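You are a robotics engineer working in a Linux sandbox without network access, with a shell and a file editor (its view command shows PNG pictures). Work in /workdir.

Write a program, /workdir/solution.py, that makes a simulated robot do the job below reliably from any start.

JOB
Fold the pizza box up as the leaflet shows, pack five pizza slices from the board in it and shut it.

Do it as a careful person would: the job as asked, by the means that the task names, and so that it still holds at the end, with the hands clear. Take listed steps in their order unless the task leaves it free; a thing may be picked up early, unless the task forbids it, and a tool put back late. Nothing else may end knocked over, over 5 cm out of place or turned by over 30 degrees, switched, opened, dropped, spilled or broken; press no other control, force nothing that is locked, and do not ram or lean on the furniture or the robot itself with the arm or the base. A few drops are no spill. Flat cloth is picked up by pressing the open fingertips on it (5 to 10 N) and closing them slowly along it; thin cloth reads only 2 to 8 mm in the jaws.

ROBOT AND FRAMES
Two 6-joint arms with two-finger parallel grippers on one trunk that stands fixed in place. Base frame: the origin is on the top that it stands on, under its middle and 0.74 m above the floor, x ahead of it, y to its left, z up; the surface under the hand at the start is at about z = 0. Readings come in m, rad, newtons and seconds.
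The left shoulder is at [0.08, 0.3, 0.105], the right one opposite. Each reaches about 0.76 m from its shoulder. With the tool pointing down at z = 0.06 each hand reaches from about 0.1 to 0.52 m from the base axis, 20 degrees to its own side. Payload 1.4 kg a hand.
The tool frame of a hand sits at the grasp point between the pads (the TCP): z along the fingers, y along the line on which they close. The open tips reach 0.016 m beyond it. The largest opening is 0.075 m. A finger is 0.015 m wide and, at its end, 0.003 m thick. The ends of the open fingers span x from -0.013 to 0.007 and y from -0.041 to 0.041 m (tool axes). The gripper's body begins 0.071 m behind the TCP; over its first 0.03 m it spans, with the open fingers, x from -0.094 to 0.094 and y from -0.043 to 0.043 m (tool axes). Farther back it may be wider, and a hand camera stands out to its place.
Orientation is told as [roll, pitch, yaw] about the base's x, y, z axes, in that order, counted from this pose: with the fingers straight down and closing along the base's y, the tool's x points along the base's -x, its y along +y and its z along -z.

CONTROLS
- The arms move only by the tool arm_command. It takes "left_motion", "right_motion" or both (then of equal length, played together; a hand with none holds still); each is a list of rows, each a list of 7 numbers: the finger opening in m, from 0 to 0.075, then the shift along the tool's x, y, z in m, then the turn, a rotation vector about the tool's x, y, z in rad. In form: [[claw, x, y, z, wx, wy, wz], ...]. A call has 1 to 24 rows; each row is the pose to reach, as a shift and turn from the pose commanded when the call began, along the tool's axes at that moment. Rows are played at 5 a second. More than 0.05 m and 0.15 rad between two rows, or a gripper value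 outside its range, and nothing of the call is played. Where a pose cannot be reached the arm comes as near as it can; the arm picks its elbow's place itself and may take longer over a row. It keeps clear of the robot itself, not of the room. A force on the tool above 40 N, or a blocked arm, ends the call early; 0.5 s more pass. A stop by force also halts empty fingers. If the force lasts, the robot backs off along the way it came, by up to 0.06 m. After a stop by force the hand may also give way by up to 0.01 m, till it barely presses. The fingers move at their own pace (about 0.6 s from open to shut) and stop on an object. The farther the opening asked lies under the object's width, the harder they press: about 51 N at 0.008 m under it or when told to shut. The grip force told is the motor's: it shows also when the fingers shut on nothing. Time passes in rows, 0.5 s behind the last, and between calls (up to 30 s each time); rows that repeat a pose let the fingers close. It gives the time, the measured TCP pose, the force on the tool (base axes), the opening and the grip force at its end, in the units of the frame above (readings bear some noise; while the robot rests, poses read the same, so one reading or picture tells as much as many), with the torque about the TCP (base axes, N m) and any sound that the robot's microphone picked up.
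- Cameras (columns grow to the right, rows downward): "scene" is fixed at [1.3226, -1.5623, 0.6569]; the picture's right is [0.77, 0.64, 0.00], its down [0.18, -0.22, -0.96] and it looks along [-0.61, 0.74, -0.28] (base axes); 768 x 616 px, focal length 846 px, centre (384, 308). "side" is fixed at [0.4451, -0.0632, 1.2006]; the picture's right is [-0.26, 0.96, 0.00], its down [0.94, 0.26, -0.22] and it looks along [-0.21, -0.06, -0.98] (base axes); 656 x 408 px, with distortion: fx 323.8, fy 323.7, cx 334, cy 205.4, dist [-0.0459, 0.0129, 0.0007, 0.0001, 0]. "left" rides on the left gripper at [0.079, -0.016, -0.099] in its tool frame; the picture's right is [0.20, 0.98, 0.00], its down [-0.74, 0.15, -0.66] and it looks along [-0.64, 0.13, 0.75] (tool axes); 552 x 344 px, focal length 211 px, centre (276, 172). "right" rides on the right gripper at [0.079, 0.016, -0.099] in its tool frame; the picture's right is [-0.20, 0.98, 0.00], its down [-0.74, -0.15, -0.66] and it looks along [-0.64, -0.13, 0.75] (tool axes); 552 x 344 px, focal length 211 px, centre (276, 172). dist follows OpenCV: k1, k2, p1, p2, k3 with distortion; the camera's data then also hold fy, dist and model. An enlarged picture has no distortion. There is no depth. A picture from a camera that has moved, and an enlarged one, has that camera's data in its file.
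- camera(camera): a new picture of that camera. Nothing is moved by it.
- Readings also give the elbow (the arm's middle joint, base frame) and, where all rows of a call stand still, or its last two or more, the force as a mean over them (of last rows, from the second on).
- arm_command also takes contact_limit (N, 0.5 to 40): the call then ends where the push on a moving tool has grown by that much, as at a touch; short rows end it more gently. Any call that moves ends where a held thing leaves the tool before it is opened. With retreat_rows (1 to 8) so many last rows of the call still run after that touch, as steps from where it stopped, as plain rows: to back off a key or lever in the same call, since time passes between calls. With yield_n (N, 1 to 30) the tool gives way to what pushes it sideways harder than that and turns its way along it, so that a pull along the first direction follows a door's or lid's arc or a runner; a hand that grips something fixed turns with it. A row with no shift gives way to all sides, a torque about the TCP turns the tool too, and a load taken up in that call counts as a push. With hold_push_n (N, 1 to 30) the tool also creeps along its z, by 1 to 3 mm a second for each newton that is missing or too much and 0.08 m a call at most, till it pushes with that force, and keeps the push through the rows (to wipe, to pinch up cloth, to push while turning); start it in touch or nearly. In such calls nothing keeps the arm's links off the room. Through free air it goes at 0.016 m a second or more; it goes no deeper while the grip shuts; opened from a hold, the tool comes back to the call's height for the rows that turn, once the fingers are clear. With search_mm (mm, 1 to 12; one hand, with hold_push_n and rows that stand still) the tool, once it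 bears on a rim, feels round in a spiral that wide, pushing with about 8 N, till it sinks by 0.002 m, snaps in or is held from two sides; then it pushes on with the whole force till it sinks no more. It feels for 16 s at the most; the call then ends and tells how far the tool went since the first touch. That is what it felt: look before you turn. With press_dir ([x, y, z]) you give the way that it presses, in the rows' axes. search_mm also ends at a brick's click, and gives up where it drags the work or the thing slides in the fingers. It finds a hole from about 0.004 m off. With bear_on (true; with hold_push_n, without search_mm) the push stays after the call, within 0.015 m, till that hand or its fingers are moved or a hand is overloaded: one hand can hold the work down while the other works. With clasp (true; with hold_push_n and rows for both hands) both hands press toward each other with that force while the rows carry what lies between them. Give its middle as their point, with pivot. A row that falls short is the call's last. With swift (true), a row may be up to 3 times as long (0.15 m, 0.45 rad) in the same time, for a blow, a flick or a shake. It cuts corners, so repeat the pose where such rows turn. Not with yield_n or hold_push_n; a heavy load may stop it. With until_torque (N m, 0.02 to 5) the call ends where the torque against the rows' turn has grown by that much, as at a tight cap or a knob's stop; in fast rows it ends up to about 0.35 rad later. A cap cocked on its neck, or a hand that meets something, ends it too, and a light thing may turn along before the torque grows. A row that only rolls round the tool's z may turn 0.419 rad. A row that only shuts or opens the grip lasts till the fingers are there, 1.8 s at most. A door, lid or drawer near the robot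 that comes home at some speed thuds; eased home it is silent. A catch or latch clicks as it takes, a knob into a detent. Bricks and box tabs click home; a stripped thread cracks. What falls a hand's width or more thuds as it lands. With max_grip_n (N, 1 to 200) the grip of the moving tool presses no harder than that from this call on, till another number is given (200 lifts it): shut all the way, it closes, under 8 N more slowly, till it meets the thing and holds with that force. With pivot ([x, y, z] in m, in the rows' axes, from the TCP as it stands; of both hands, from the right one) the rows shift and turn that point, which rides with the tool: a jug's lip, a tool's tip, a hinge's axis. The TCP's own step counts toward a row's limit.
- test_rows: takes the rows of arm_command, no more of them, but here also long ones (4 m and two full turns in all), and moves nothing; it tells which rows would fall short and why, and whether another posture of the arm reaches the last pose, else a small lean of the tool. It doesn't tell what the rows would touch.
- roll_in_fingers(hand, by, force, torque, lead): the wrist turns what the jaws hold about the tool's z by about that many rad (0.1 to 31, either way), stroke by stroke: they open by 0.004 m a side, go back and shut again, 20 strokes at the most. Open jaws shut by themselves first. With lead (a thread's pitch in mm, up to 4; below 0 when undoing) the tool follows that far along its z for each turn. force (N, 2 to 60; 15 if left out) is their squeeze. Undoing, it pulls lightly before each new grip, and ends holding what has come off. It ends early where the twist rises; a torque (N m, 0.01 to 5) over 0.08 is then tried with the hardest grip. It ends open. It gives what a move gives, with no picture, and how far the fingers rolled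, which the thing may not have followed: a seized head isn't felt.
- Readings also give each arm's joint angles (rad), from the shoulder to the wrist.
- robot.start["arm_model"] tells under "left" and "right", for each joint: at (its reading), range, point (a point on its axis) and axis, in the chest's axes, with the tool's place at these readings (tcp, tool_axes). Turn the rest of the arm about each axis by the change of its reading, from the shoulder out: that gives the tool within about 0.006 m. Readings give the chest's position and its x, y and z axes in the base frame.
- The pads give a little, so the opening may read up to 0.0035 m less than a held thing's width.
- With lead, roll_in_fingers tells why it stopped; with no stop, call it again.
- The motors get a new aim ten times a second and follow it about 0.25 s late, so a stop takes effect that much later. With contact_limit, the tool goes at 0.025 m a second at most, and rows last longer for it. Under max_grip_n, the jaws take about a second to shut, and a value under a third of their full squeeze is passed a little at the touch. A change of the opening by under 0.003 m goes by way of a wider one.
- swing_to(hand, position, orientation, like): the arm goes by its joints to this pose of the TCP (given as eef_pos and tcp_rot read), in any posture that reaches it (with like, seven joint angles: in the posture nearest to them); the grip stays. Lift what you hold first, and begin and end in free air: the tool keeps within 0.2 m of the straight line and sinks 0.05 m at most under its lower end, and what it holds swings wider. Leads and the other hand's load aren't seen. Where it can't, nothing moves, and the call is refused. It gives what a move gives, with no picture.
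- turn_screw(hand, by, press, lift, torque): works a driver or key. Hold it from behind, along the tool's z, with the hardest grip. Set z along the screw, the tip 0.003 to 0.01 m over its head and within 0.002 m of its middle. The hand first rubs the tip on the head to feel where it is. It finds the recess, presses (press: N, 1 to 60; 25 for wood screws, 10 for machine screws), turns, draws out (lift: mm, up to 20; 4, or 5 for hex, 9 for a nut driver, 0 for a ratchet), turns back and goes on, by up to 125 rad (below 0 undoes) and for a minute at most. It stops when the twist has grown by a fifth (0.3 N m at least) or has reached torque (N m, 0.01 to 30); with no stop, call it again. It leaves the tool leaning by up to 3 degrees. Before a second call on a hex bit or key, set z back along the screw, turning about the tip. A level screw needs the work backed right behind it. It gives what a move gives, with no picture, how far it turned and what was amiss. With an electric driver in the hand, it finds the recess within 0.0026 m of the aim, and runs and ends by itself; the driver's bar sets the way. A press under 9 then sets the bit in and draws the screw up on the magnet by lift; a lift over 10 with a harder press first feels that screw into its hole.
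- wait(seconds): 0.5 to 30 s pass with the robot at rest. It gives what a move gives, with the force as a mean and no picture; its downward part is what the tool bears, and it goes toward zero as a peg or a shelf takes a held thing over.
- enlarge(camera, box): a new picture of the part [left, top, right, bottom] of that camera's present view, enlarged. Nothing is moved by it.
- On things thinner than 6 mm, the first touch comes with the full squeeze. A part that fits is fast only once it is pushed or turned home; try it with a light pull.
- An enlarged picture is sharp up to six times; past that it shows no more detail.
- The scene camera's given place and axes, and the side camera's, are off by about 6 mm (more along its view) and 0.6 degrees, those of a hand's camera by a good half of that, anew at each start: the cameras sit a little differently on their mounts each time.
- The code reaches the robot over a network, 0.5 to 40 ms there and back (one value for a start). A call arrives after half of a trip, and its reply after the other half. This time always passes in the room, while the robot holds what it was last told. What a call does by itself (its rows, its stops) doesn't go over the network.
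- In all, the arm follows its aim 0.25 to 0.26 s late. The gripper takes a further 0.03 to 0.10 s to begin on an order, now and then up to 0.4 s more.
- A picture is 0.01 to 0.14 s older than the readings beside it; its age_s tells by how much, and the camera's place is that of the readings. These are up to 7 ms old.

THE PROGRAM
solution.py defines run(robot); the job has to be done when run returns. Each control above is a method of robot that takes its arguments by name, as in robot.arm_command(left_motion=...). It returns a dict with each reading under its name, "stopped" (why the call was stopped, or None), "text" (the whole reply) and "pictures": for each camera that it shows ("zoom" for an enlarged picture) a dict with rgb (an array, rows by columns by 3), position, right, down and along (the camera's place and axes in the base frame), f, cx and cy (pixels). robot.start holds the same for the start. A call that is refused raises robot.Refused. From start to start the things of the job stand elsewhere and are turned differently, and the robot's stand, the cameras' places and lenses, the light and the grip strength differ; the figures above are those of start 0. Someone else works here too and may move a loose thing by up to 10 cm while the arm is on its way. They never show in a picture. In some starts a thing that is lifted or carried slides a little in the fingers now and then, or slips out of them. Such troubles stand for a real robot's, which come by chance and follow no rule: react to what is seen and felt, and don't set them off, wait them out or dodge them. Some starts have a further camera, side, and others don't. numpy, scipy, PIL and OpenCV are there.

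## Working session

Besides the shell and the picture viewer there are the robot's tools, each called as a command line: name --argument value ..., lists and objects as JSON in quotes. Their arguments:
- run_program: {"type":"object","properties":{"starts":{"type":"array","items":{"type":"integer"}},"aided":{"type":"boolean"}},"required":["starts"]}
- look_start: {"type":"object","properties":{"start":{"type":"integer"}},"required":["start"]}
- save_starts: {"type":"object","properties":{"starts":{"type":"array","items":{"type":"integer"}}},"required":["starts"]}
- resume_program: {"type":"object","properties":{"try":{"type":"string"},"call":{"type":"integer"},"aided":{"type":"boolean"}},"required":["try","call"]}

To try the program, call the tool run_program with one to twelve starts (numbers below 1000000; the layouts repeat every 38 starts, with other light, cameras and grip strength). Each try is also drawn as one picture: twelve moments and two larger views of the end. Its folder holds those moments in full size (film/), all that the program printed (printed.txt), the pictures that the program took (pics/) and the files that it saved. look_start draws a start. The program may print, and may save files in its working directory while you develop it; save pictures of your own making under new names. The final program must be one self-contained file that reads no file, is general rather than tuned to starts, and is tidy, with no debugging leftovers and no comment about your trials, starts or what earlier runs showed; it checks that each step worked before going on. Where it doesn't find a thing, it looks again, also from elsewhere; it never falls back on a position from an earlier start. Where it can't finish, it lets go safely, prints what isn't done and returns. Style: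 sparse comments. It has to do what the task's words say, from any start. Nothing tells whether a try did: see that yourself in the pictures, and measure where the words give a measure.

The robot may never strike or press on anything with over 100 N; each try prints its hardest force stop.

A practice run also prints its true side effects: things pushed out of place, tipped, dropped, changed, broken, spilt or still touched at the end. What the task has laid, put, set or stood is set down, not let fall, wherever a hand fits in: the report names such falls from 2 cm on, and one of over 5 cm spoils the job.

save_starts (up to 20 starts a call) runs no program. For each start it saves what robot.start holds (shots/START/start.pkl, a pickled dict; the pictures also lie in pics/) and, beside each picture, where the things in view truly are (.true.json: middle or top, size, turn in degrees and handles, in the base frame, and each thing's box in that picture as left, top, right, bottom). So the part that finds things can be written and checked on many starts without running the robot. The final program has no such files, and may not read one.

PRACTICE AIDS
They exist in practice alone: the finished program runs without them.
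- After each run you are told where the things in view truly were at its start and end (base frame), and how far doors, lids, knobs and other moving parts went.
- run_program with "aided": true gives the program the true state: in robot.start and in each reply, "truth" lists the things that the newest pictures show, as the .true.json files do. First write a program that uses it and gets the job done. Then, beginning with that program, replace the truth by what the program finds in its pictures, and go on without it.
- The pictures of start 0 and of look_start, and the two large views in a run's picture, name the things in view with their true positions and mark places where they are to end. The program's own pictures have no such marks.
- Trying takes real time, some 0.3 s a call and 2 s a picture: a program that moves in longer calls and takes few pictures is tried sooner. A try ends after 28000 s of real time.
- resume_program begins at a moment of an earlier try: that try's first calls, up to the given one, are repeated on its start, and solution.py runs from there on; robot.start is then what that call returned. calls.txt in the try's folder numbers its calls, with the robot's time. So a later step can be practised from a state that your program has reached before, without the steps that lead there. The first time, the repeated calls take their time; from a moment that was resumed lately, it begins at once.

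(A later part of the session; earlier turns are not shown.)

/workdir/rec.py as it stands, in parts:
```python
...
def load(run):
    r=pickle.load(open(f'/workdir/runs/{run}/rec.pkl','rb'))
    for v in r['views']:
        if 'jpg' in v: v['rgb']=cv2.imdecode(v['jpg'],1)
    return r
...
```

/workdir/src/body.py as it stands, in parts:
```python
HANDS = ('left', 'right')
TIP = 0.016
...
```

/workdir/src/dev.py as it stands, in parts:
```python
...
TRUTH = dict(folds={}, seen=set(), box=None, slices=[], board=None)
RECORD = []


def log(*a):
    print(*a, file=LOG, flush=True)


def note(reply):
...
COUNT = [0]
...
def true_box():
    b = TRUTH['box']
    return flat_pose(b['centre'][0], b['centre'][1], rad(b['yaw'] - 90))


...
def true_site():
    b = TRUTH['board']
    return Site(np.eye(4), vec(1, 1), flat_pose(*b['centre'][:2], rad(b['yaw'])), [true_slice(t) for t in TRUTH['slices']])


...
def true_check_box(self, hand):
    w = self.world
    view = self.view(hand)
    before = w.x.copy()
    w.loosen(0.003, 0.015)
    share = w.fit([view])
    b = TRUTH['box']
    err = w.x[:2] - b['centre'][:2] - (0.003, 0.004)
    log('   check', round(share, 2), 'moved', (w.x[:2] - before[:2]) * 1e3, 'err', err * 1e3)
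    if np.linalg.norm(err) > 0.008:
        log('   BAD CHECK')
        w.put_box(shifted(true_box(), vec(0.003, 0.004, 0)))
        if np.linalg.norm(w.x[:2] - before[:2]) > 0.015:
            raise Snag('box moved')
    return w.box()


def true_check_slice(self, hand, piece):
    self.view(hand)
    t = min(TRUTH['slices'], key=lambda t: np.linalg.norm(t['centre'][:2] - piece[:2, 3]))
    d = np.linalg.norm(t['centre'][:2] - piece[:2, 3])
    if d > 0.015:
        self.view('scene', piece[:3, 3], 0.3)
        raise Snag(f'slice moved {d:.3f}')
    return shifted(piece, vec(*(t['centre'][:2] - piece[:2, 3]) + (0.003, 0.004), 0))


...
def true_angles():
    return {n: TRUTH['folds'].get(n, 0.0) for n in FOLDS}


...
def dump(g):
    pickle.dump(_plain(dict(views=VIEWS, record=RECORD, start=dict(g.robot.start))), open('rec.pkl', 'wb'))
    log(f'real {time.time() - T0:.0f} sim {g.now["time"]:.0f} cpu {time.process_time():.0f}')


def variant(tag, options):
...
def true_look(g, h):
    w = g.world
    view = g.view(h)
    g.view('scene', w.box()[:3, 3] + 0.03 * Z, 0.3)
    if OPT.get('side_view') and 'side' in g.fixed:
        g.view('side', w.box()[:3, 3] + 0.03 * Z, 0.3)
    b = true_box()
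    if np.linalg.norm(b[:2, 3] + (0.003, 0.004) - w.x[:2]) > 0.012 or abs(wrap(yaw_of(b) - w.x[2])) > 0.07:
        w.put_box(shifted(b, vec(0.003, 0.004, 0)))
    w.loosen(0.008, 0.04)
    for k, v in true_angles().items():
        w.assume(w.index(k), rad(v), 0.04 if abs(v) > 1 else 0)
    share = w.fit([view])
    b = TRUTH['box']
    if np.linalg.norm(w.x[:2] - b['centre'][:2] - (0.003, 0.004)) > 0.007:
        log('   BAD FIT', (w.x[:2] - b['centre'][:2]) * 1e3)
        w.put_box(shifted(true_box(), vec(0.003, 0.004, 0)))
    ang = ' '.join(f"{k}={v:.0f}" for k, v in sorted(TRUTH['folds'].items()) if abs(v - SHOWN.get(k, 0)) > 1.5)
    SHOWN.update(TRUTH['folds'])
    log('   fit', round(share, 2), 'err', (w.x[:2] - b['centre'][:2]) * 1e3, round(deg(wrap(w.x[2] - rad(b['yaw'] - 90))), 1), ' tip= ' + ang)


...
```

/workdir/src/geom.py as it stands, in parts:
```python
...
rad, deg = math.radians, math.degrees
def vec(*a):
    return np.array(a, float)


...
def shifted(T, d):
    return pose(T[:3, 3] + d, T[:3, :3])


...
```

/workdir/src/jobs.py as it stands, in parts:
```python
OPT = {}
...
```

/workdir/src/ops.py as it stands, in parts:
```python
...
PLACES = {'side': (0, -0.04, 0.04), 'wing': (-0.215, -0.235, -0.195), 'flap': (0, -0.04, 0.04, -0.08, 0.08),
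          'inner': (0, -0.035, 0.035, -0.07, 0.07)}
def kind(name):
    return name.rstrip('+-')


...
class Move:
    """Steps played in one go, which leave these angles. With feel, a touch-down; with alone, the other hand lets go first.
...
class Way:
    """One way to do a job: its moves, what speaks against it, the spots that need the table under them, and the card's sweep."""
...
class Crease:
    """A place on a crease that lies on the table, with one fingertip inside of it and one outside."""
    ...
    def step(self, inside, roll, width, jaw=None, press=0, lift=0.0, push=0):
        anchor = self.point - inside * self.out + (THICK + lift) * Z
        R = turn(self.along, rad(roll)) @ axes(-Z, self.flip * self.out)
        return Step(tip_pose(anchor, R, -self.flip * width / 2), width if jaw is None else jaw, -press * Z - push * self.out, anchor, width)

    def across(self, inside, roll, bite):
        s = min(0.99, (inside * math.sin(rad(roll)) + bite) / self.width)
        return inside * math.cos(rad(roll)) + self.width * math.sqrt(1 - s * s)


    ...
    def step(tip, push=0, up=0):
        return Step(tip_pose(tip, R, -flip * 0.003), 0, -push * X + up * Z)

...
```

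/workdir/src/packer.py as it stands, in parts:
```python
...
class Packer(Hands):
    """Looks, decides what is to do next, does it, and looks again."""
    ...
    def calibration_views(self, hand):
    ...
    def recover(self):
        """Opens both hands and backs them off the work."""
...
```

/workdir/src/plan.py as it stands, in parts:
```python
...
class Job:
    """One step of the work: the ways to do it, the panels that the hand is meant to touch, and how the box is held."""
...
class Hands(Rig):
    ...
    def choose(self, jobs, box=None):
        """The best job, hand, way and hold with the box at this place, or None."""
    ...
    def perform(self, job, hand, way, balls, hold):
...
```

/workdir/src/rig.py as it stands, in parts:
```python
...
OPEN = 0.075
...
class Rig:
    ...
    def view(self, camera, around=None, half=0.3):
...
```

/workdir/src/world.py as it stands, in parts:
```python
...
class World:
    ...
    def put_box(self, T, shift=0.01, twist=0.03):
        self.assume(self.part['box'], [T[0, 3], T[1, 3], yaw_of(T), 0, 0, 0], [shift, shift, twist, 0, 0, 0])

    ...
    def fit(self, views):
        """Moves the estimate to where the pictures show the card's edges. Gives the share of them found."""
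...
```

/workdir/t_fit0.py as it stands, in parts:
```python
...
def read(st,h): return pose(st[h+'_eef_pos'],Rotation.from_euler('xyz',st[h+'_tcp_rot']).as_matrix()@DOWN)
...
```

```bash
cd /workdir; for s in 6 44 14 11 49 52; do echo == $s; grep -E "^cal|^#|check|BAD|fit|SNAG" runs/040_start$s/log.txt | cut -c1-70 | head -22; done
```

```text
== 6
cal left 0.77 [-4.6 -2.2] [0.4 0.1 0.2]
cal left 0.79 [-5.4 -1.4] [ 2.3 -0.2  1.3]
cal left 0.74 [-6.8  1.9] [ 4.5 -2.3 -0.6]
cal left 0.84 [-9.4  1.8] [ 4.5 -2.1 -1. ]
cal right 0.62 [-8.8  0.9] [ 0.4 -0.3  0.5]
cal right 0.69 [-9.8  0.8] [ 0.  -0.6  0.5]
cal right 0.77 [-9.2  0.2] [ 0.8 -0.6  0.4]
# ('pry', 'side+') left cost 0.0 call 36 t=62 cpu 0.2
   check 0.65 moved [-2.2 -1. ] err [-14.4  -4.8]
   BAD CHECK
   BAD FIT [-15.1  -1.7]
   fit 0.53 err [3. 4.] 0.0  tip= 
# ('pry', 'side+') left cost 0.0 call 47 t=78 cpu 0.2
   check 0.75 moved [-11.2  -3. ] err [-11.2  -3. ]
   BAD CHECK
   BAD FIT [-9.7  0.6]
   fit 0.71 err [3. 4.] 0.0  tip= 
# ('pry', 'side+') left cost 0.0 call 57 t=90 cpu 0.2
   check 0.74 moved [-7.5 -2. ] err [-7.5 -2. ]
   BAD FIT [-7.2  0.8]
   fit 0.57 err [3. 4.] 0.0  tip= 
# ('pry', 'side-') left cost 0.0 call 67 t=101 cpu 0.4
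== 44
cal left 0.79 [-5.1  1.6] [0.1 0.1 0.5]
cal left 0.82 [-7.5  3.3] [0.5 0.1 1.5]
cal left 0.78 [-6.1  0.7] [-1.3  1.9  3.2]
cal left 0.82 [-7.7  0.3] [-1.4  1.6  3.6]
cal right 0.66 [-7.4 -0.3] [ 0.2  0.2 -0.1]
cal right 0.73 [-8.4 -0.5] [ 1.3 -1.3 -0.9]
cal right 0.8 [-8.9 -0.9] [ 1.7 -0.9 -2.5]
# ('pry', 'side+') left cost 0.0 call 36 t=61 cpu 0.2
   check 0.62 moved [-1.6 -0.7] err [-13.5  -5.6]
   BAD CHECK
   BAD FIT [-12.5  -1.8]
   fit 0.71 err [3. 4.] 0.0  tip= 
# ('pry', 'side+') left cost 0.0 call 47 t=78 cpu 0.1
   check 0.68 moved [-10.2  -4.6] err [-10.2  -4.6]
   BAD CHECK
   BAD FIT [-7.7  0.2]
   fit 0.81 err [3. 4.] 0.0  tip= 
# ('pry', 'side+') left cost 0.0 call 57 t=88 cpu 0.2
   check 0.75 moved [-7.4 -2.7] err [-7.4 -2.7]
   BAD FIT [11.6 12.3]
   fit 0.15 err [3. 4.] 0.0  tip= 
# ('pry', 'side-') left cost 0.0 call 67 t=99 cpu 0.4
== 14
cal left 0.69 [-9.  -1.3] [-0.   1.1 -0. ]
cal left 0.84 [-11.1  -2.3] [-1.4  2.4  1.8]
cal left 0.82 [-13.4  -2. ] [-1.3  1.9  1.7]
cal left 0.89 [-13.3  -2.6] [-1.5  1.8  1.7]
cal right 0.89 [-11.1  -0.7] [ 0.6 -1.1 -0. ]
cal right 0.73 [-11.   -0.7] [ 0.2 -0.   0.9]
cal right 0.88 [-11.1  -0. ] [0.5 0.5 1.2]
cal right 0.86 [-11.1  -0.2] [0.3 1.3 0.1]
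# ('pry', 'side+') left cost 0.0 call 37 t=68 cpu 0.2
   check 0.67 moved [0.1 0.2] err [-14.  -4.]
   BAD CHECK
   BAD FIT [-11.4  -0.1]
   fit 0.75 err [3. 4.] 0.0  tip= 
# ('pry', 'side+') left cost 0.0 call 48 t=87 cpu 0.2
   check 0.73 moved [-11.9  -3.5] err [-11.9  -3.5]
   BAD CHECK
   BAD FIT [-7.8  1.9]
   fit 0.76 err [3. 4.] 0.0  tip= 
# ('pry', 'side+') left cost 0.0 call 58 t=100 cpu 0.2
   check 0.72 moved [-9.9 -2.4] err [-9.9 -2.4]
   BAD CHECK
   BAD FIT [-7.2  1.4]
== 11
cal left 0.84 [11.3  3. ] [-0.2 -1.  -0.4]
cal left 0.8 [11.6  2.7] [-0.7 -0.8 -0.8]
cal left 0.74 [16.6  0.6] [-2.8  2.8  2. ]
cal left 0.89 [15.2  1.6] [-2.4  3.4  0.4]
cal right 0.8 [15.6  1.9] [0.2 0.2 0.1]
cal right 0.7 [15.2  0.2] [-1.5 -0.6 -0.9]
cal right 0.77 [13.6 -0.4] [ 0.9 -1.  -1.3]
cal right 0.8 [13.4 -0.5] [ 0.7 -0.2 -2.2]
# ('pry', 'side-') left cost 0.0 call 37 t=68 cpu 0.2
   check 0.72 moved [ 1.8 -0.2] err [12.1 -4.7]
   BAD CHECK
   BAD FIT [13.   3.4]
   fit 0.74 err [3. 4.] 0.0  tip= 
# ('pry', 'side-') left cost 0.0 call 47 t=88 cpu 0.2
   check 0.68 moved [ 8.9 -2.7] err [ 8.9 -2.7]
   BAD CHECK
   BAD FIT [11.5  0.9]
   fit 0.73 err [3. 4.] 0.0  tip= 
# ('pry', 'side-') left cost 0.0 call 57 t=104 cpu 0.2
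   check 0.74 moved [ 7.1 -2.7] err [ 7.1 -2.7]
   fit 0.84 err [9.4 4.9] 0.4  tip= 
# ('pry', 'side-') left cost 0.0 call 67 t=119 cpu 0.2
== 49
cal left 0.87 [12.  -0.1] [ 0.1 -1.2 -0.3]
cal left 0.83 [15.2 -3.8] [ 0.8 -1.6 -0.5]
cal left 0.79 [16.2 -1. ] [ 3.6 -0.5  0.8]
cal left 0.91 [14.8 -0.3] [ 3.9  0.1 -0.4]
cal right 0.83 [14.4 -1.2] [0.1 0.4 0.6]
cal right 0.67 [14.2 -3.1] [-1.8  3.1  3. ]
cal right 0.79 [13.  -2.1] [-0.3  3.7  3. ]
cal right 0.8 [13.2 -2.1] [-0.4  4.   2.7]
# ('pry', 'side-') left cost 0.0 call 37 t=67 cpu 0.1
   check 0.72 moved [ 2.1 -0.1] err [12.3 -6.2]
   BAD CHECK
   BAD FIT [12.3  8.3]
   fit 0.35 err [3. 4.] 0.0  tip= 
# ('pry', 'side-') left cost 0.0 call 47 t=89 cpu 0.1
   check 0.72 moved [10.  -5.9] err [10.  -5.9]
   BAD CHECK
   fit 0.76 err [9.6 4.7] -0.9  tip= 
# ('pry', 'side+') left cost 0.0 call 56 t=102 cpu 0.4
   check 0.65 moved [-0.8 -3.7] err [ 5.8 -3. ]
   BAD FIT [ 7.7 -5.2]
   fit 0.5 err [3. 4.] 0.0  tip= 
# ('pry', 'side+') left cost 0.0 call 65 t=117 cpu 0.5
== 52
cal left 0.64 [-7.2 -0.4] [-0.1  0.7  0.2]
cal left 0.72 [-9.6 -1.3] [-0.7  0.9  1.4]
cal left 0.7 [-12.   -0.5] [-0.3  0.3  1.4]
cal left 0.81 [-13.7  -1.1] [-0.5 -0.6  2.2]
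cal right 0.76 [-11.2   0.3] [ 0.7 -0.6 -0.2]
cal right 0.67 [-11.1  -0.1] [ 0.5 -0.1  0.2]
cal right 0.69 [-11.4   1.4] [0.8 0.8 0.7]
cal right 0.66 [-11.4   0.9] [ 0.6  3.1 -2.3]
# ('pry', 'side+') left cost 0.0 call 37 t=68 cpu 0.1
   check 0.62 moved [0.1 0.3] err [-14.3  -2.8]
   BAD CHECK
   BAD FIT [-11.2   0.4]
   fit 0.71 err [3. 4.] 0.0  tip= 
# ('pry', 'side+') left cost 0.0 call 47 t=86 cpu 0.2
   check 0.67 moved [-11.5  -3.1] err [-11.5  -3.1]
   BAD CHECK
   BAD FIT [-8.7  0.1]
   fit 0.73 err [3. 4.] 0.0  tip= 
# ('pry', 'side+') left cost 0.0 call 57 t=100 cpu 0.2
   check 0.66 moved [-9.5 -3.1] err [-9.5 -3.1]
   BAD CHECK
   BAD FIT [-6.9  0.6]
```

```bash
cd /workdir; cat base.py; cat build.sh; python3 - <<'E'
import json,glob
for n in (1,5,6,14,11):
    t=json.load(open(sorted(glob.glob(f'shots/{n}/pics/*side.true.json'))[0]))
    t=t if isinstance(t,list) else t.get('things',t)
    for a in t:
        if a['name'] in('pizza box','board','pizza box lid','pizza box front wall'): print(n,{k:v for k,v in a.items() if k not in ('box',)})
E
```

```text
import pickle, sys, json, glob, time, os
for f in 'geom kin card body world space rig ops site plan jobs sight packer'.split() + os.environ.get('MORE', '').split():
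    exec(compile(open(f'/workdir/src/{f}.py').read(), f, 'exec'))
np.set_printoptions(suppress=True, precision=1, linewidth=200)
def shot(n): return pickle.load(open(f'/workdir/shots/{n}/start.pkl', 'rb'))
def things(n):
    T = {}; sl = {}
    for f in glob.glob(f'/workdir/shots/{n}/pics/*.true.json'):
        for t in json.load(open(f))['things']:
            T[t['name']] = t
            if t['name'] == 'pizza slice': sl[tuple(t['centre'])] = t
    return T, list(sl.values())
def sheet(tiles, cols, name):
    while len(tiles) % cols: tiles.append(tiles[0] * 0)
    cv2.imwrite(name, np.vstack([np.hstack(tiles[i:i + cols]) for i in range(0, len(tiles), cols)])[..., ::-1])
#!/bin/bash
cd /workdir; : > solution.py; for f in geom kin card body world space rig ops site plan jobs sight packer "$@"; do cat src/$f.py >> solution.py; done; python3 -m py_compile solution.py
1 {'name': 'pizza box', 'centre': [0.298, -0.133, 0.002], 'size': [0.253, 0.158, 0.003], 'yaw': 91.0, 'tilt': 0, 'foot_top_z': [0.0, 0.003]}
1 {'name': 'board', 'centre': [0.303, 0.199, 0.006], 'size': [0.235, 0.3, 0.012], 'yaw': 101.0, 'tilt': 0, 'foot_top_z': [0.0, 0.012]}
1 {'name': 'pizza box front wall', 'centre': [0.402, -0.132, 0.002], 'moves': 'turns', 'axis': [0.01, -1.0, 0.0], 'pivot': [0.377, -0.132, 0.002], 'now': -0.0, 'shut_open': [90.0, 0.0]}
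5 {'name': 'pizza box', 'centre': [0.252, 0.087, 0.002], 'size': [0.253, 0.158, 0.003], 'yaw': 77.0, 'tilt': 0, 'foot_top_z': [0.0, 0.003]}
5 {'name': 'pizza box front wall', 'centre': [0.353, 0.064, 0.002], 'moves': 'turns', 'axis': [-0.22, -0.97, 0.0], 'pivot': [0.329, 0.07, 0.002], 'now': -0.0, 'shut_open': [90.0, 0.0]}
5 {'name': 'board', 'centre': [0.494, 0.363, 0.006], 'size': [0.235, 0.3, 0.012], 'yaw': -143.0, 'tilt': 0, 'foot_top_z': [0.0, 0.012]}
6 {'name': 'pizza box', 'centre': [0.224, 0.055, 0.002], 'size': [0.253, 0.158, 0.003], 'yaw': 51.0, 'tilt': 0, 'foot_top_z': [0.0, 0.003]}
6 {'name': 'board', 'centre': [0.465, 0.311, 0.006], 'size': [0.235, 0.3, 0.012], 'yaw': 59.0, 'tilt': 0, 'foot_top_z': [0.0, 0.012]}
6 {'name': 'pizza box front wall', 'centre': [0.305, -0.01, 0.002], 'moves': 'turns', 'axis': [-0.63, -0.78, 0.0], 'pivot': [0.286, 0.005, 0.002], 'now': -0.0, 'shut_open': [90.0, 0.0]}
14 {'name': 'pizza box', 'centre': [0.262, 0.204, 0.002], 'size': [0.253, 0.158, 0.003], 'yaw': 96.0, 'tilt': 0, 'foot_top_z': [0.0, 0.003]}
14 {'name': 'pizza box front wall', 'centre': [0.365, 0.216, 0.002], 'moves': 'turns', 'axis': [0.11, -0.99, 0.0], 'pivot': [0.341, 0.213, 0.002], 'now': -0.0, 'shut_open': [90.0, 0.0]}
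11 {'name': 'pizza box', 'centre': [0.254, 0.164, 0.002], 'size': [0.253, 0.158, 0.003], 'yaw': 95.0, 'tilt': 0, 'foot_top_z': [0.0, 0.003]}
11 {'name': 'board', 'centre': [0.203, 0.563, 0.006], 'size': [0.235, 0.3, 0.012], 'yaw': 69.0, 'tilt': 0, 'foot_top_z': [0.0, 0.012]}
```

```bash
cd /workdir; cat > t_pinch.py <<'E'
import pickle,glob,sys
for d in sorted(glob.glob(f'runs/{sys.argv[1]}_start*')):
    try: r=pickle.load(open(d+'/rec.pkl','rb'))
    except Exception as e: print(d,e); continue
    out=[]
    for c in r['record']:
        if c['args'].get('max_grip_n')==40:
            h='left' if 'left_motion' in c['args'] else 'right'
            out.append(f"{h[0]}{c['reply'][h+'_width']*1e3:.1f}/{c['reply'][h+'_gripper_force']:.0f}")
    e=[f"{c['reply'][h+'_width']*1e3:.1f}/{c['reply'][h+'_gripper_force']:.0f}" for c in r['record'] for h in('left','right') if h+'_motion' in c['args'] and c['args'].get('max_grip_n')==200 and c['args'][h+'_motion'][-1][0]==0][:3]
    print(d[5:],' '.join(out),'| empty',e)
E
python3 t_pinch.py 040; python3 t_pinch.py 038; grep -B8 -m2 "no wall" runs/040_start1/log.txt | cut -c1-160
```

```text
040_start0 l2.1/51 l0.0/4 l0.0/10 l0.0/10 l0.1/11 l0.0/0 l0.2/10 l0.0/10 l0.1/10 l0.2/10 | empty ['0.0/35', '0.0/35', '0.0/34']
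040_start1 r2.2/33 r0.1/43 r0.2/42 r0.0/42 r0.1/30 r0.0/42 r0.2/42 r0.4/42 r0.1/29 r0.0/25 | empty ['0.0/42', '0.0/42', '0.0/42']
040_start11  | empty []
040_start14 l2.4/41 l0.0/0 l0.3/46 l0.0/0 l0.0/46 l0.9/0 l0.5/0 l0.0/45 l0.9/0 l0.2/0 l0.0/5 | empty ['0.0/46', '0.0/46', '0.0/41']
040_start39 r2.6/46 r1.9/52 r2.3/34 r2.5/34 | empty ['0.0/42', '0.0/42', '0.0/40']
040_start4 r1.7/54 r0.1/29 r0.1/19 r0.0/42 r0.1/41 r0.1/7 r0.1/32 r0.0/40 r0.0/11 r0.1/30 | empty ['0.0/40', '0.0/40', '0.0/36']
040_start43 l0.3/20 l0.2/45 l0.0/4 l0.0/36 l0.1/28 l0.1/35 l0.0/20 l0.0/23 l0.0/25 | empty ['0.0/43', '0.0/44', '0.0/43']
040_start44 l0.0/32 l2.1/35 l2.2/36 r0.0/20 r0.2/42 | empty ['0.0/43', '0.0/42', '0.0/44']
040_start49 l2.1/50 l2.2/30 r2.5/50 l2.4/50 l2.1/50 | empty ['0.0/38', '0.0/39', '0.0/39']
040_start5 l2.3/36 l2.1/52 l0.1/0 l0.0/37 l0.0/30 l0.2/0 l0.0/0 l0.0/34 l0.0/38 l0.0/25 l0.0/34 | empty ['0.0/44', '0.0/44', '0.0/45']
040_start52 l2.3/60 r2.1/60 r2.3/37 | empty ['0.0/45', '0.0/45', '0.0/44']
040_start6 l0.0/36 l0.0/23 l0.0/21 l0.0/28 l0.0/24 l0.3/44 l0.0/28 l0.0/23 l0.0/23 | empty ['0.0/38', '0.0/38', '0.0/38']
038_start1 r2.5/49 l2.8/54 r9.0/0 r2.7/55 r4.9/3 r2.5/55 r4.0/7 r2.4/48 r2.3/34 r9.2/36 | empty ['0.0/39', '0.0/40', '0.0/40']
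038_start115 l10.0/0 r5.1/0 r6.0/6 r9.2/0 r1.9/56 r6.3/14 r2.2/51 r2.2/47 r2.3/34 | empty ['0.3/42', '0.2/40', '0.2/40']
038_start39 l2.4/43 r5.0/1 r2.3/51 r2.3/55 r3.1/7 r2.3/52 r6.0/3 r2.5/54 r3.3/26 r2.4/34 r2.3/34 l8.5/38 l0.1/38 | empty ['0.0/43', '0.1/40', '0.1/40']
038_start77 r2.2/54 r9.9/1 r8.7/0 l2.8/6 r2.4/54 r3.8/8 l10.0/0 l10.2/0 r2.1/55 r6.6/2 r2.2/54 r8.8/38 l2.2/34 l2.3/34 | empty ['0.0/42', '0.0/41', '0.1/38']
   fit 0.87 err [2.9 5.7] 0.6  tip= 
# ('raise', 'front') left cost 0.0 call 291 t=510 cpu 0.4
   check 0.89 moved [ 0.8 -0.2] err [0.7 1.5]
  l tip=190,-0,-1 w=0 e=0,0,0 F=-0,5,17 g=42 
  l tip=131,-2,39 w=0 e=-2,-1,0 F=-3,6,-2 g=41 ear-=35 front=31 inner=33 rim=7 side-=28
  l tip=100,-0,34 w=0 e=0,-0,-1 F=-5,13,2 g=42 box=325,-199,2 -245 t0 ear-=42 front=38 inner=31
  l tip=162,-3,85 w=0 e=-1,-1,0 F=-0,-1,-1 g=42 ear-=22 front=17 inner=25 rim=4 side-=36
   fit 0.87 err [2.9 5.2] 0.8  tip= 
SNAG no wall in the fingers
   fit 0.88 err [3.3 3.7] 0.7  tip= 
SNAG no wall in the fingers
```

```bash
cd /workdir; python3 - <<'E'
import re
s=open('src/dev.py').read()
s=s.replace("err = w.x[:2] - b['centre'][:2] - (0.003, 0.004)","err = w.x[:2] - b['centre'][:2] - OFF[:2]")
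s=s.replace("if np.linalg.norm(err) > 0.008:\n        log('   BAD CHECK')\n        w.put_box(shifted(true_box(), vec(0.003, 0.004, 0)))","if np.linalg.norm(err) > 0.012:\n        log('   BAD CHECK')\n        w.put_box(shifted(true_box(), OFF))")
s=s.replace("(t['centre'][:2] - piece[:2, 3]) + (0.003, 0.004), 0))","(t['centre'][:2] - piece[:2, 3]) + OFF[:2], 0))")
s=s.replace("np.linalg.norm(b[:2, 3] + (0.003, 0.004) - w.x[:2])","np.linalg.norm(b[:2, 3] + OFF[:2] - w.x[:2])")
s=s.replace("w.put_box(shifted(b, vec(0.003, 0.004, 0)))","w.put_box(shifted(b, OFF))")
s=s.replace("b['centre'][:2] - (0.003, 0.004)) > 0.007","b['centre'][:2] - OFF[:2]) > 0.012")
s=s.replace("w.put_box(shifted(true_box(), vec(0.003, 0.004, 0)))","w.put_box(shifted(true_box(), OFF))")
s=s.replace("'err', (w.x[:2] - b['centre'][:2]) * 1e3, round","'err', (w.x[:2] - b['centre'][:2] - OFF[:2]) * 1e3, round")
s=s.replace("RECORD = []\n","RECORD = []\nOFF = np.zeros(3)\n")
open('src/dev.py','w').write(s)
E
cat > src/e21.py <<'E'


def lever2(name, s, flip, o):
    c = Crease(name, s, flip)
    inside, first, top = o.get('span', 0.069) - c.width, o.get('first', -4.5), 48
    press, push, grip = o.get('press', 28), o.get('push', 6), o.get('grip', 12)

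    def rolled(roll, press, push=0, jaw=0):
        return c.step(inside, roll, c.across(inside, roll, 0), jaw, press, 0.003 * math.sin(rad(max(0, roll))), push)

    last = c.across(inside, top, 0)
    rolls = list(np.arange(first, 12, o.get('rate', 1.5))[1:])
    late = [rolled(r, press * (1 - r / 100), push * (1 - r / top)) for r in np.linspace(12, top, 7)]
    moves = [Move(c.step(inside, -3, OPEN, lift=0.02)), Move(c.step(inside, -3, OPEN), feel=(0, -flip * OPEN / 2, TIP)),
             Move(c.step(inside, first, OPEN, press=press), rest=1, max_grip_n=200)]
    if o.get('steps'):
        w0 = inside + c.width
        moves += [Move(rolled(first, press, push, w0 - 0.002), rest=1)]
        moves += [Move(*[rolled(r, press, push, w0 - 0.002 - 0.0033 * int((r - first) / o['steps'])) for r in rolls])]
        moves += [Move(*late, max_grip_n=grip, rest=1)]
    else:
        moves += [Move(rolled(first, press, push), rest=o.get('wait', 2), max_grip_n=grip)]
        if o.get('split'):
            moves += [Move(*[rolled(r, press, push) for r in part]) for part in np.array_split(rolls, 4)] + [Move(*late, rest=1)]
        else:
            moves += [Move(*[rolled(r, press, push) for r in rolls], *late, rest=1)]
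    return Way(*moves, Move(c.step(inside, top, last, OPEN, 3), c.step(inside, top - 10, OPEN, lift=0.004), c.step(inside, 15, OPEN, lift=0.01),
                    c.step(0.01, 0, OPEN, lift=0.06)),
               ground=[c.point - inside * c.out, c.point + c.width * c.out])


def run(robot):
    note(robot.start)
    variant('e25', [dict(k=k) for k in range(12)])
    V = [dict(split=1), dict(first=-3), dict(grip=18, push=10), dict(grip=9, push=3, rate=3), dict(steps=5), dict(push=12), dict(split=1, first=-6.5, grip=16), dict(press=33, rate=3)]
    g = Packer(robot)
    w = g.world
    g.job_name = ('calibrate', '')
    try:
        g.view('side')
        g.site = true_site()
        w.put_box(true_box())
        for h in sorted(HANDS, key=lambda h: np.linalg.norm(w.chain[h].base - w.x[:2])):
            for v in g.calibration_views(h):
                w.fit([v])
        OFF[:2] = w.x[:2] - true_box()[:2, 3]
        log('off', OFF * 1e3)
        k = OPT['k']
        for name in ['side+', 'side-', 'wing+', 'wing-', 'flap', 'inner'] * 3:
            a = true_angles()
            if (a[name] + a['rim'] + a['front'] if name == 'inner' else a[name]) > 3 or g.now['time'] > 230:
                continue
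            o = V[k % len(V)]
            job = Job(('pry', name), 0, a, {}, lambda: [lever2(name, s, flip, o) for s in PLACES[kind(name)] for flip in (1, -1)],
                      ['front', 'rim', 'inner'] if name == 'inner' else [name])
            choice = g.choose([job])
            if not choice:
                continue
            g.job_name = job.name
            log(f'# {job.name} {choice[1]} V{k % len(V)} call {COUNT[0]} t={g.now["time"]:.0f}')
            k += 1
            try:
                g.perform(*choice)
            except Snag as e:
                log('SNAG', e)
                g.recover()
            true_look(g, choice[1])
    finally:
        dump(g)
E
./build.sh dbg dev e21; cat src/dbg.py
```

```text
def draw(w, view, name):
    im = view.rgb.copy()
    if view.hidden is not None:
        im[..., 1] = np.where(view.hidden > 0, np.minimum(255, im[..., 1].astype(int) + 25), im[..., 1])
    m = w.marks(view)
    for p, c in zip(m['uv'], m['cut']):
        cv2.circle(im, (int(round(p[0] * 4)), int(round(p[1] * 4))), 4, (0, 0, 255) if c else (255, 0, 0), -1, shift=2)
    cv2.imwrite(name, im[..., ::-1])
```

run_program --starts '[0,1,4,5,6,11,14,2,7,12,15,17]' --aided true

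```text
start 0: the program ran to its end; ended at 164 s after 96 calls; force stops 1, the hardest at 51 N; side effects: none; picture: runs/041_start0/film.png
truly, at the start (base frame, m): pizza box middle [0.256, -0.2, 0.002], turned 87.0 degrees; pizza slice middle [0.381, 0.085, 0.022], turned -90.0 degrees; pizza box inside top [0.254, -0.2, 0.003], turned 87.0 degrees; pizza slice middle [0.243, 0.202, 0.022], turned -91.0 degrees; pizza slice middle [0.387, 0.168, 0.022], turned -97.0 degrees; pizza slice middle [0.237, 0.125, 0.022], turned -95.0 degrees; pizza slice middle [0.237, 0.048, 0.022], turned -92.0 degrees; pizza box left front ear middle [0.354, -0.355, 0.002], turned to -0.0 degrees (shut 90.0, open 0.0); pizza box inner wall middle [0.415, -0.207, 0.002], turned to -0.0 degrees (shut 90.0, open 0.0); pizza box wall top middle [0.387, -0.206, 0.002], turned to -0.0 degrees (shut 90.0, open 0.0); pizza box front wall middle [0.359, -0.205, 0.002], turned to -0.0 degrees (shut 90.0, open 0.0); pizza box left side middle [0.249, -0.351, 0.002], turned to 0.0 degrees (shut 90.0, open 0.0); board middle [0.312, 0.122, 0.006], turned -93.0 degrees; pizza box right front ear middle [0.367, -0.054, 0.002], turned to -0.0 degrees (shut 90.0, open 0.0); pizza box left back ear middle [0.146, -0.346, 0.002], turned to 0.0 degrees (shut 90.0, open 0.0); pizza box back wall middle [0.152, -0.195, 0.002], turned to -0.0 degrees (shut 90.0, open 0.0)
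truly, at the end (base frame, m): pizza box middle [0.173, -0.234, 0.002], turned 83.0 degrees; pizza slice middle [0.381, 0.085, 0.022], turned -90.0 degrees; pizza box inside top [0.171, -0.233, 0.003], turned 83.0 degrees; pizza slice middle [0.243, 0.202, 0.022], turned -91.0 degrees; pizza slice middle [0.387, 0.168, 0.022], turned -97.0 degrees; pizza slice middle [0.237, 0.125, 0.022], turned -95.0 degrees; pizza slice middle [0.237, 0.048, 0.022], turned -92.0 degrees; pizza box right side middle [0.191, -0.084, 0.002], turned to 2.1 degrees (shut 90.0, open 0.0); pizza box right front ear middle [0.295, -0.097, 0.003], turned to 0.2 degrees (shut 90.0, open 0.0); board middle [0.312, 0.122, 0.006], turned -93.0 degrees; pizza box right back ear middle [0.089, -0.071, 0.003], turned to 0.4 degrees (shut 90.0, open 0.0); pizza box front wall middle [0.276, -0.246, 0.002], turned to 0.0 degrees (shut 90.0, open 0.0); pizza box wall top middle [0.303, -0.25, 0.002], turned to 9.0 degrees (shut 90.0, open 0.0); pizza box inner wall middle [0.33, -0.253, 0.006], turned to -1.1 degrees (shut 90.0, open 0.0); pizza box back wall middle [0.07, -0.221, 0.002], turned to 0.0 degrees (shut 90.0, open 0.0); pizza box right lid wing middle [-0.014, -0.069, 0.002], turned to 0.2 degrees (shut 90.0, open 0.0)
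truly, parts that move: pizza box left front ear turns from 90 (shut) to 0 (open) degrees: -0 at the start, -0 to 0.3 on the way, 0.3 at the end; pizza box inner wall turns from 90 (shut) to 0 (open) degrees: -0 at the start, -1.2 to -0 on the way, -1.1 at the end; pizza box wall top turns from 90 (shut) to 0 (open) degrees: -0 at the start, -0 to 9 on the way, 9 at the end; pizza box front wall turns from 90 (shut) to 0 (open) degrees: -0 at the start, -0.2 to 0.6 on the way, 0 at the end; pizza box left side turns from 90 (shut) to 0 (open) degrees: 0 at the start, 0 to 0.2 on the way, 0.2 at the end; pizza box right front ear turns from 90 (shut) to 0 (open) degrees: -0 at the start, -0 to 0.2 on the way, 0.2 at the end; pizza box left back ear turns from 90 (shut) to 0 (open) degrees: 0 at the start, 0 to 0.2 on the way, 0.2 at the end; pizza box back wall turns from 90 (shut) to 0 (open) degrees: -0 at the start, -0 to 0.1 on the way, 0 at the end

start 1: the program ran to its end; ended at 98 s after 54 calls; force stops 0; side effects: none; picture: runs/041_start1/film.png
truly, at the start (base frame, m): pizza box middle [0.298, -0.133, 0.002], turned 91.0 degrees; pizza slice middle [0.358, 0.288, 0.022], turned 102.0 degrees; pizza box inside top [0.297, -0.133, 0.003], turned 91.0 degrees; pizza slice middle [0.39, 0.138, 0.022], turned 103.0 degrees; pizza slice middle [0.227, 0.217, 0.022], turned 104.0 degrees; pizza slice middle [0.241, 0.136, 0.022], turned 97.0 degrees; pizza slice middle [0.377, 0.214, 0.022], turned 99.0 degrees; pizza box left front ear middle [0.405, -0.283, 0.002], turned to -0.0 degrees (shut 90.0, open 0.0); pizza box left side middle [0.3, -0.284, 0.002], turned to 0.0 degrees (shut 90.0, open 0.0); board middle [0.303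, 0.199, 0.006], turned 101.0 degrees; pizza box front wall middle [0.402, -0.132, 0.002], turned to -0.0 degrees (shut 90.0, open 0.0); pizza box wall top middle [0.43, -0.132, 0.002], turned to -0.0 degrees (shut 90.0, open 0.0); pizza box inner wall middle [0.457, -0.132, 0.002], turned to -0.0 degrees (shut 90.0, open 0.0); pizza box left back ear middle [0.197, -0.285, 0.002], turned to 0.0 degrees (shut 90.0, open 0.0); pizza box back wall middle [0.195, -0.134, 0.002], turned to -0.0 degrees (shut 90.0, open 0.0); pizza box right front ear middle [0.402, 0.019, 0.002], turned to -0.0 degrees (shut 90.0, open 0.0)
truly, at the end (base frame, m): pizza box middle [0.288, -0.11, 0.002], turned 90.0 degrees; pizza slice middle [0.358, 0.288, 0.022], turned 102.0 degrees; pizza box inside top [0.286, -0.11, 0.003], turned 90.0 degrees; pizza slice middle [0.39, 0.138, 0.022], turned 103.0 degrees; pizza slice middle [0.227, 0.217, 0.022], turned 104.0 degrees; pizza slice middle [0.241, 0.136, 0.022], turned 97.0 degrees; pizza slice middle [0.377, 0.214, 0.022], turned 99.0 degrees; pizza box inner wall middle [0.446, -0.109, 0.008], turned to -0.6 degrees (shut 90.0, open 0.0); pizza box wall top middle [0.419, -0.11, 0.002], turned to 13.3 degrees (shut 90.0, open 0.0); pizza box front wall middle [0.392, -0.11, 0.002], turned to -0.1 degrees (shut 90.0, open 0.0); pizza box left front ear middle [0.393, -0.258, 0.012], turned to 0.3 degrees (shut 90.0, open 0.0); board middle [0.303, 0.199, 0.006], turned 101.0 degrees; pizza box left side middle [0.288, -0.259, 0.012], turned to 25.6 degrees (shut 90.0, open 0.0); pizza box right front ear middle [0.392, 0.039, 0.013], turned to -0.0 degrees (shut 90.0, open 0.0); pizza box right side middle [0.287, 0.038, 0.013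], turned to 27.3 degrees (shut 90.0, open 0.0); pizza box left back ear middle [0.185, -0.259, 0.012], turned to 0.1 degrees (shut 90.0, open 0.0)
truly, parts that move: pizza box left front ear turns from 90 (shut) to 0 (open) degrees: -0 at the start, -0 to 0.3 on the way, 0.3 at the end; pizza box left side turns from 90 (shut) to 0 (open) degrees: 0 at the start, 0 to 55.4 on the way, 25.6 at the end; pizza box front wall turns from 90 (shut) to 0 (open) degrees: -0 at the start, -0.1 to 0.7 on the way, -0.1 at the end; pizza box wall top turns from 90 (shut) to 0 (open) degrees: -0 at the start, -0 to 13.3 on the way, 13.3 at the end; pizza box inner wall turns from 90 (shut) to 0 (open) degrees: -0 at the start, -0.6 to -0 on the way, -0.6 at the end; pizza box left back ear turns from 90 (shut) to 0 (open) degrees: 0 at the start, 0 to 0.1 on the way, 0.1 at the end; pizza box back wall turns from 90 (shut) to 0 (open) degrees: -0 at the start, -0 to 0.2 on the way, 0 at the end; pizza box right front ear turns from 90 (shut) to 0 (open) degrees: -0 at the start, -0 to -0 on the way, -0 at the end

start 4: the program ran to its end; ended at 125 s after 80 calls; force stops 0; side effects: none; picture: runs/041_start4/film.png
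truly, at the start (base frame, m): pizza box middle [0.302, -0.263, 0.002], turned 119.0 degrees; pizza slice middle [0.269, 0.187, 0.022], turned 6.0 degrees; pizza box inside top [0.3, -0.264, 0.003], turned 119.0 degrees; pizza slice middle [0.186, 0.185, 0.022], turned -1.0 degrees; pizza slice middle [0.243, 0.04, 0.022], turned 1.0 degrees; pizza slice middle [0.166, 0.038, 0.022], turned 5.0 degrees; pizza slice middle [0.32, 0.047, 0.022], turned 4.0 degrees; pizza box left front ear middle [0.466, -0.345, 0.002], turned to -0.0 degrees (shut 90.0, open 0.0); pizza box front wall middle [0.393, -0.213, 0.002], turned to -0.0 degrees (shut 90.0, open 0.0); pizza box wall top middle [0.417, -0.2, 0.002], turned to -0.0 degrees (shut 90.0, open 0.0); pizza box left side middle [0.374, -0.395, 0.002], turned to 0.0 degrees (shut 90.0, open 0.0); pizza box inner wall middle [0.441, -0.187, 0.002], turned to -0.0 degrees (shut 90.0, open 0.0); pizza box left back ear middle [0.283, -0.445, 0.002], turned to 0.0 degrees (shut 90.0, open 0.0); pizza box back wall middle [0.21, -0.312, 0.002], turned to -0.0 degrees (shut 90.0, open 0.0); pizza box right front ear middle [0.321, -0.08, 0.002], turned to -0.0 degrees (shut 90.0, open 0.0); board middle [0.24, 0.115, 0.006], turned 3.0 degrees
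truly, at the end (base frame, m): pizza box middle [0.281, -0.282, 0.002], turned 117.0 degrees; pizza slice middle [0.269, 0.187, 0.022], turned 6.0 degrees; pizza box inside top [0.279, -0.283, 0.003], turned 117.0 degrees; pizza slice middle [0.186, 0.185, 0.022], turned -1.0 degrees; pizza slice middle [0.243, 0.04, 0.022], turned 1.0 degrees; pizza slice middle [0.166, 0.038, 0.022], turned 5.0 degrees; pizza slice middle [0.32, 0.047, 0.022], turned 4.0 degrees; pizza box left side middle [0.35, -0.415, 0.008], turned to 14.3 degrees (shut 90.0, open 0.0); pizza box left front ear middle [0.443, -0.367, 0.008], turned to 0.2 degrees (shut 90.0, open 0.0); pizza box left back ear middle [0.258, -0.463, 0.008], turned to 0.3 degrees (shut 90.0, open 0.0); pizza box front wall middle [0.373, -0.234, 0.002], turned to 0.2 degrees (shut 90.0, open 0.0); pizza box back wall middle [0.188, -0.33, 0.002], turned to 0.1 degrees (shut 90.0, open 0.0); board middle [0.24, 0.115, 0.006], turned 3.0 degrees; pizza box wall top middle [0.397, -0.221, 0.002], turned to 12.3 degrees (shut 90.0, open 0.0); pizza box left lid wing middle [0.163, -0.501, 0.002], turned to 0.1 degrees (shut 90.0, open 0.0); pizza box inner wall middle [0.421, -0.209, 0.008], turned to -0.5 degrees (shut 90.0, open 0.0)
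truly, parts that move: pizza box left front ear turns from 90 (shut) to 0 (open) degrees: -0 at the start, -0 to 0.3 on the way, 0.2 at the end; pizza box front wall turns from 90 (shut) to 0 (open) degrees: -0 at the start, -0.2 to 0.4 on the way, 0.2 at the end; pizza box wall top turns from 90 (shut) to 0 (open) degrees: -0 at the start, -0.1 to 12.3 on the way, 12.3 at the end; pizza box left side turns from 90 (shut) to 0 (open) degrees: 0 at the start, 0 to 17.6 on the way, 14.3 at the end; pizza box inner wall turns from 90 (shut) to 0 (open) degrees: -0 at the start, -0.6 to 0.1 on the way, -0.5 at the end; pizza box left back ear turns from 90 (shut) to 0 (open) degrees: 0 at the start, 0 to 0.4 on the way, 0.3 at the end; pizza box back wall turns from 90 (shut) to 0 (open) degrees: -0 at the start, -0 to 0.1 on the way, 0.1 at the end; pizza box right front ear turns from 90 (shut) to 0 (open) degrees: -0 at the start, -0 to 0.4 on the way, 0.3 at the end

start 5: the program ran to its end; ended at 148 s after 99 calls; force stops 4, the hardest at 52 N; side effects: none; picture: runs/041_start5/film.png
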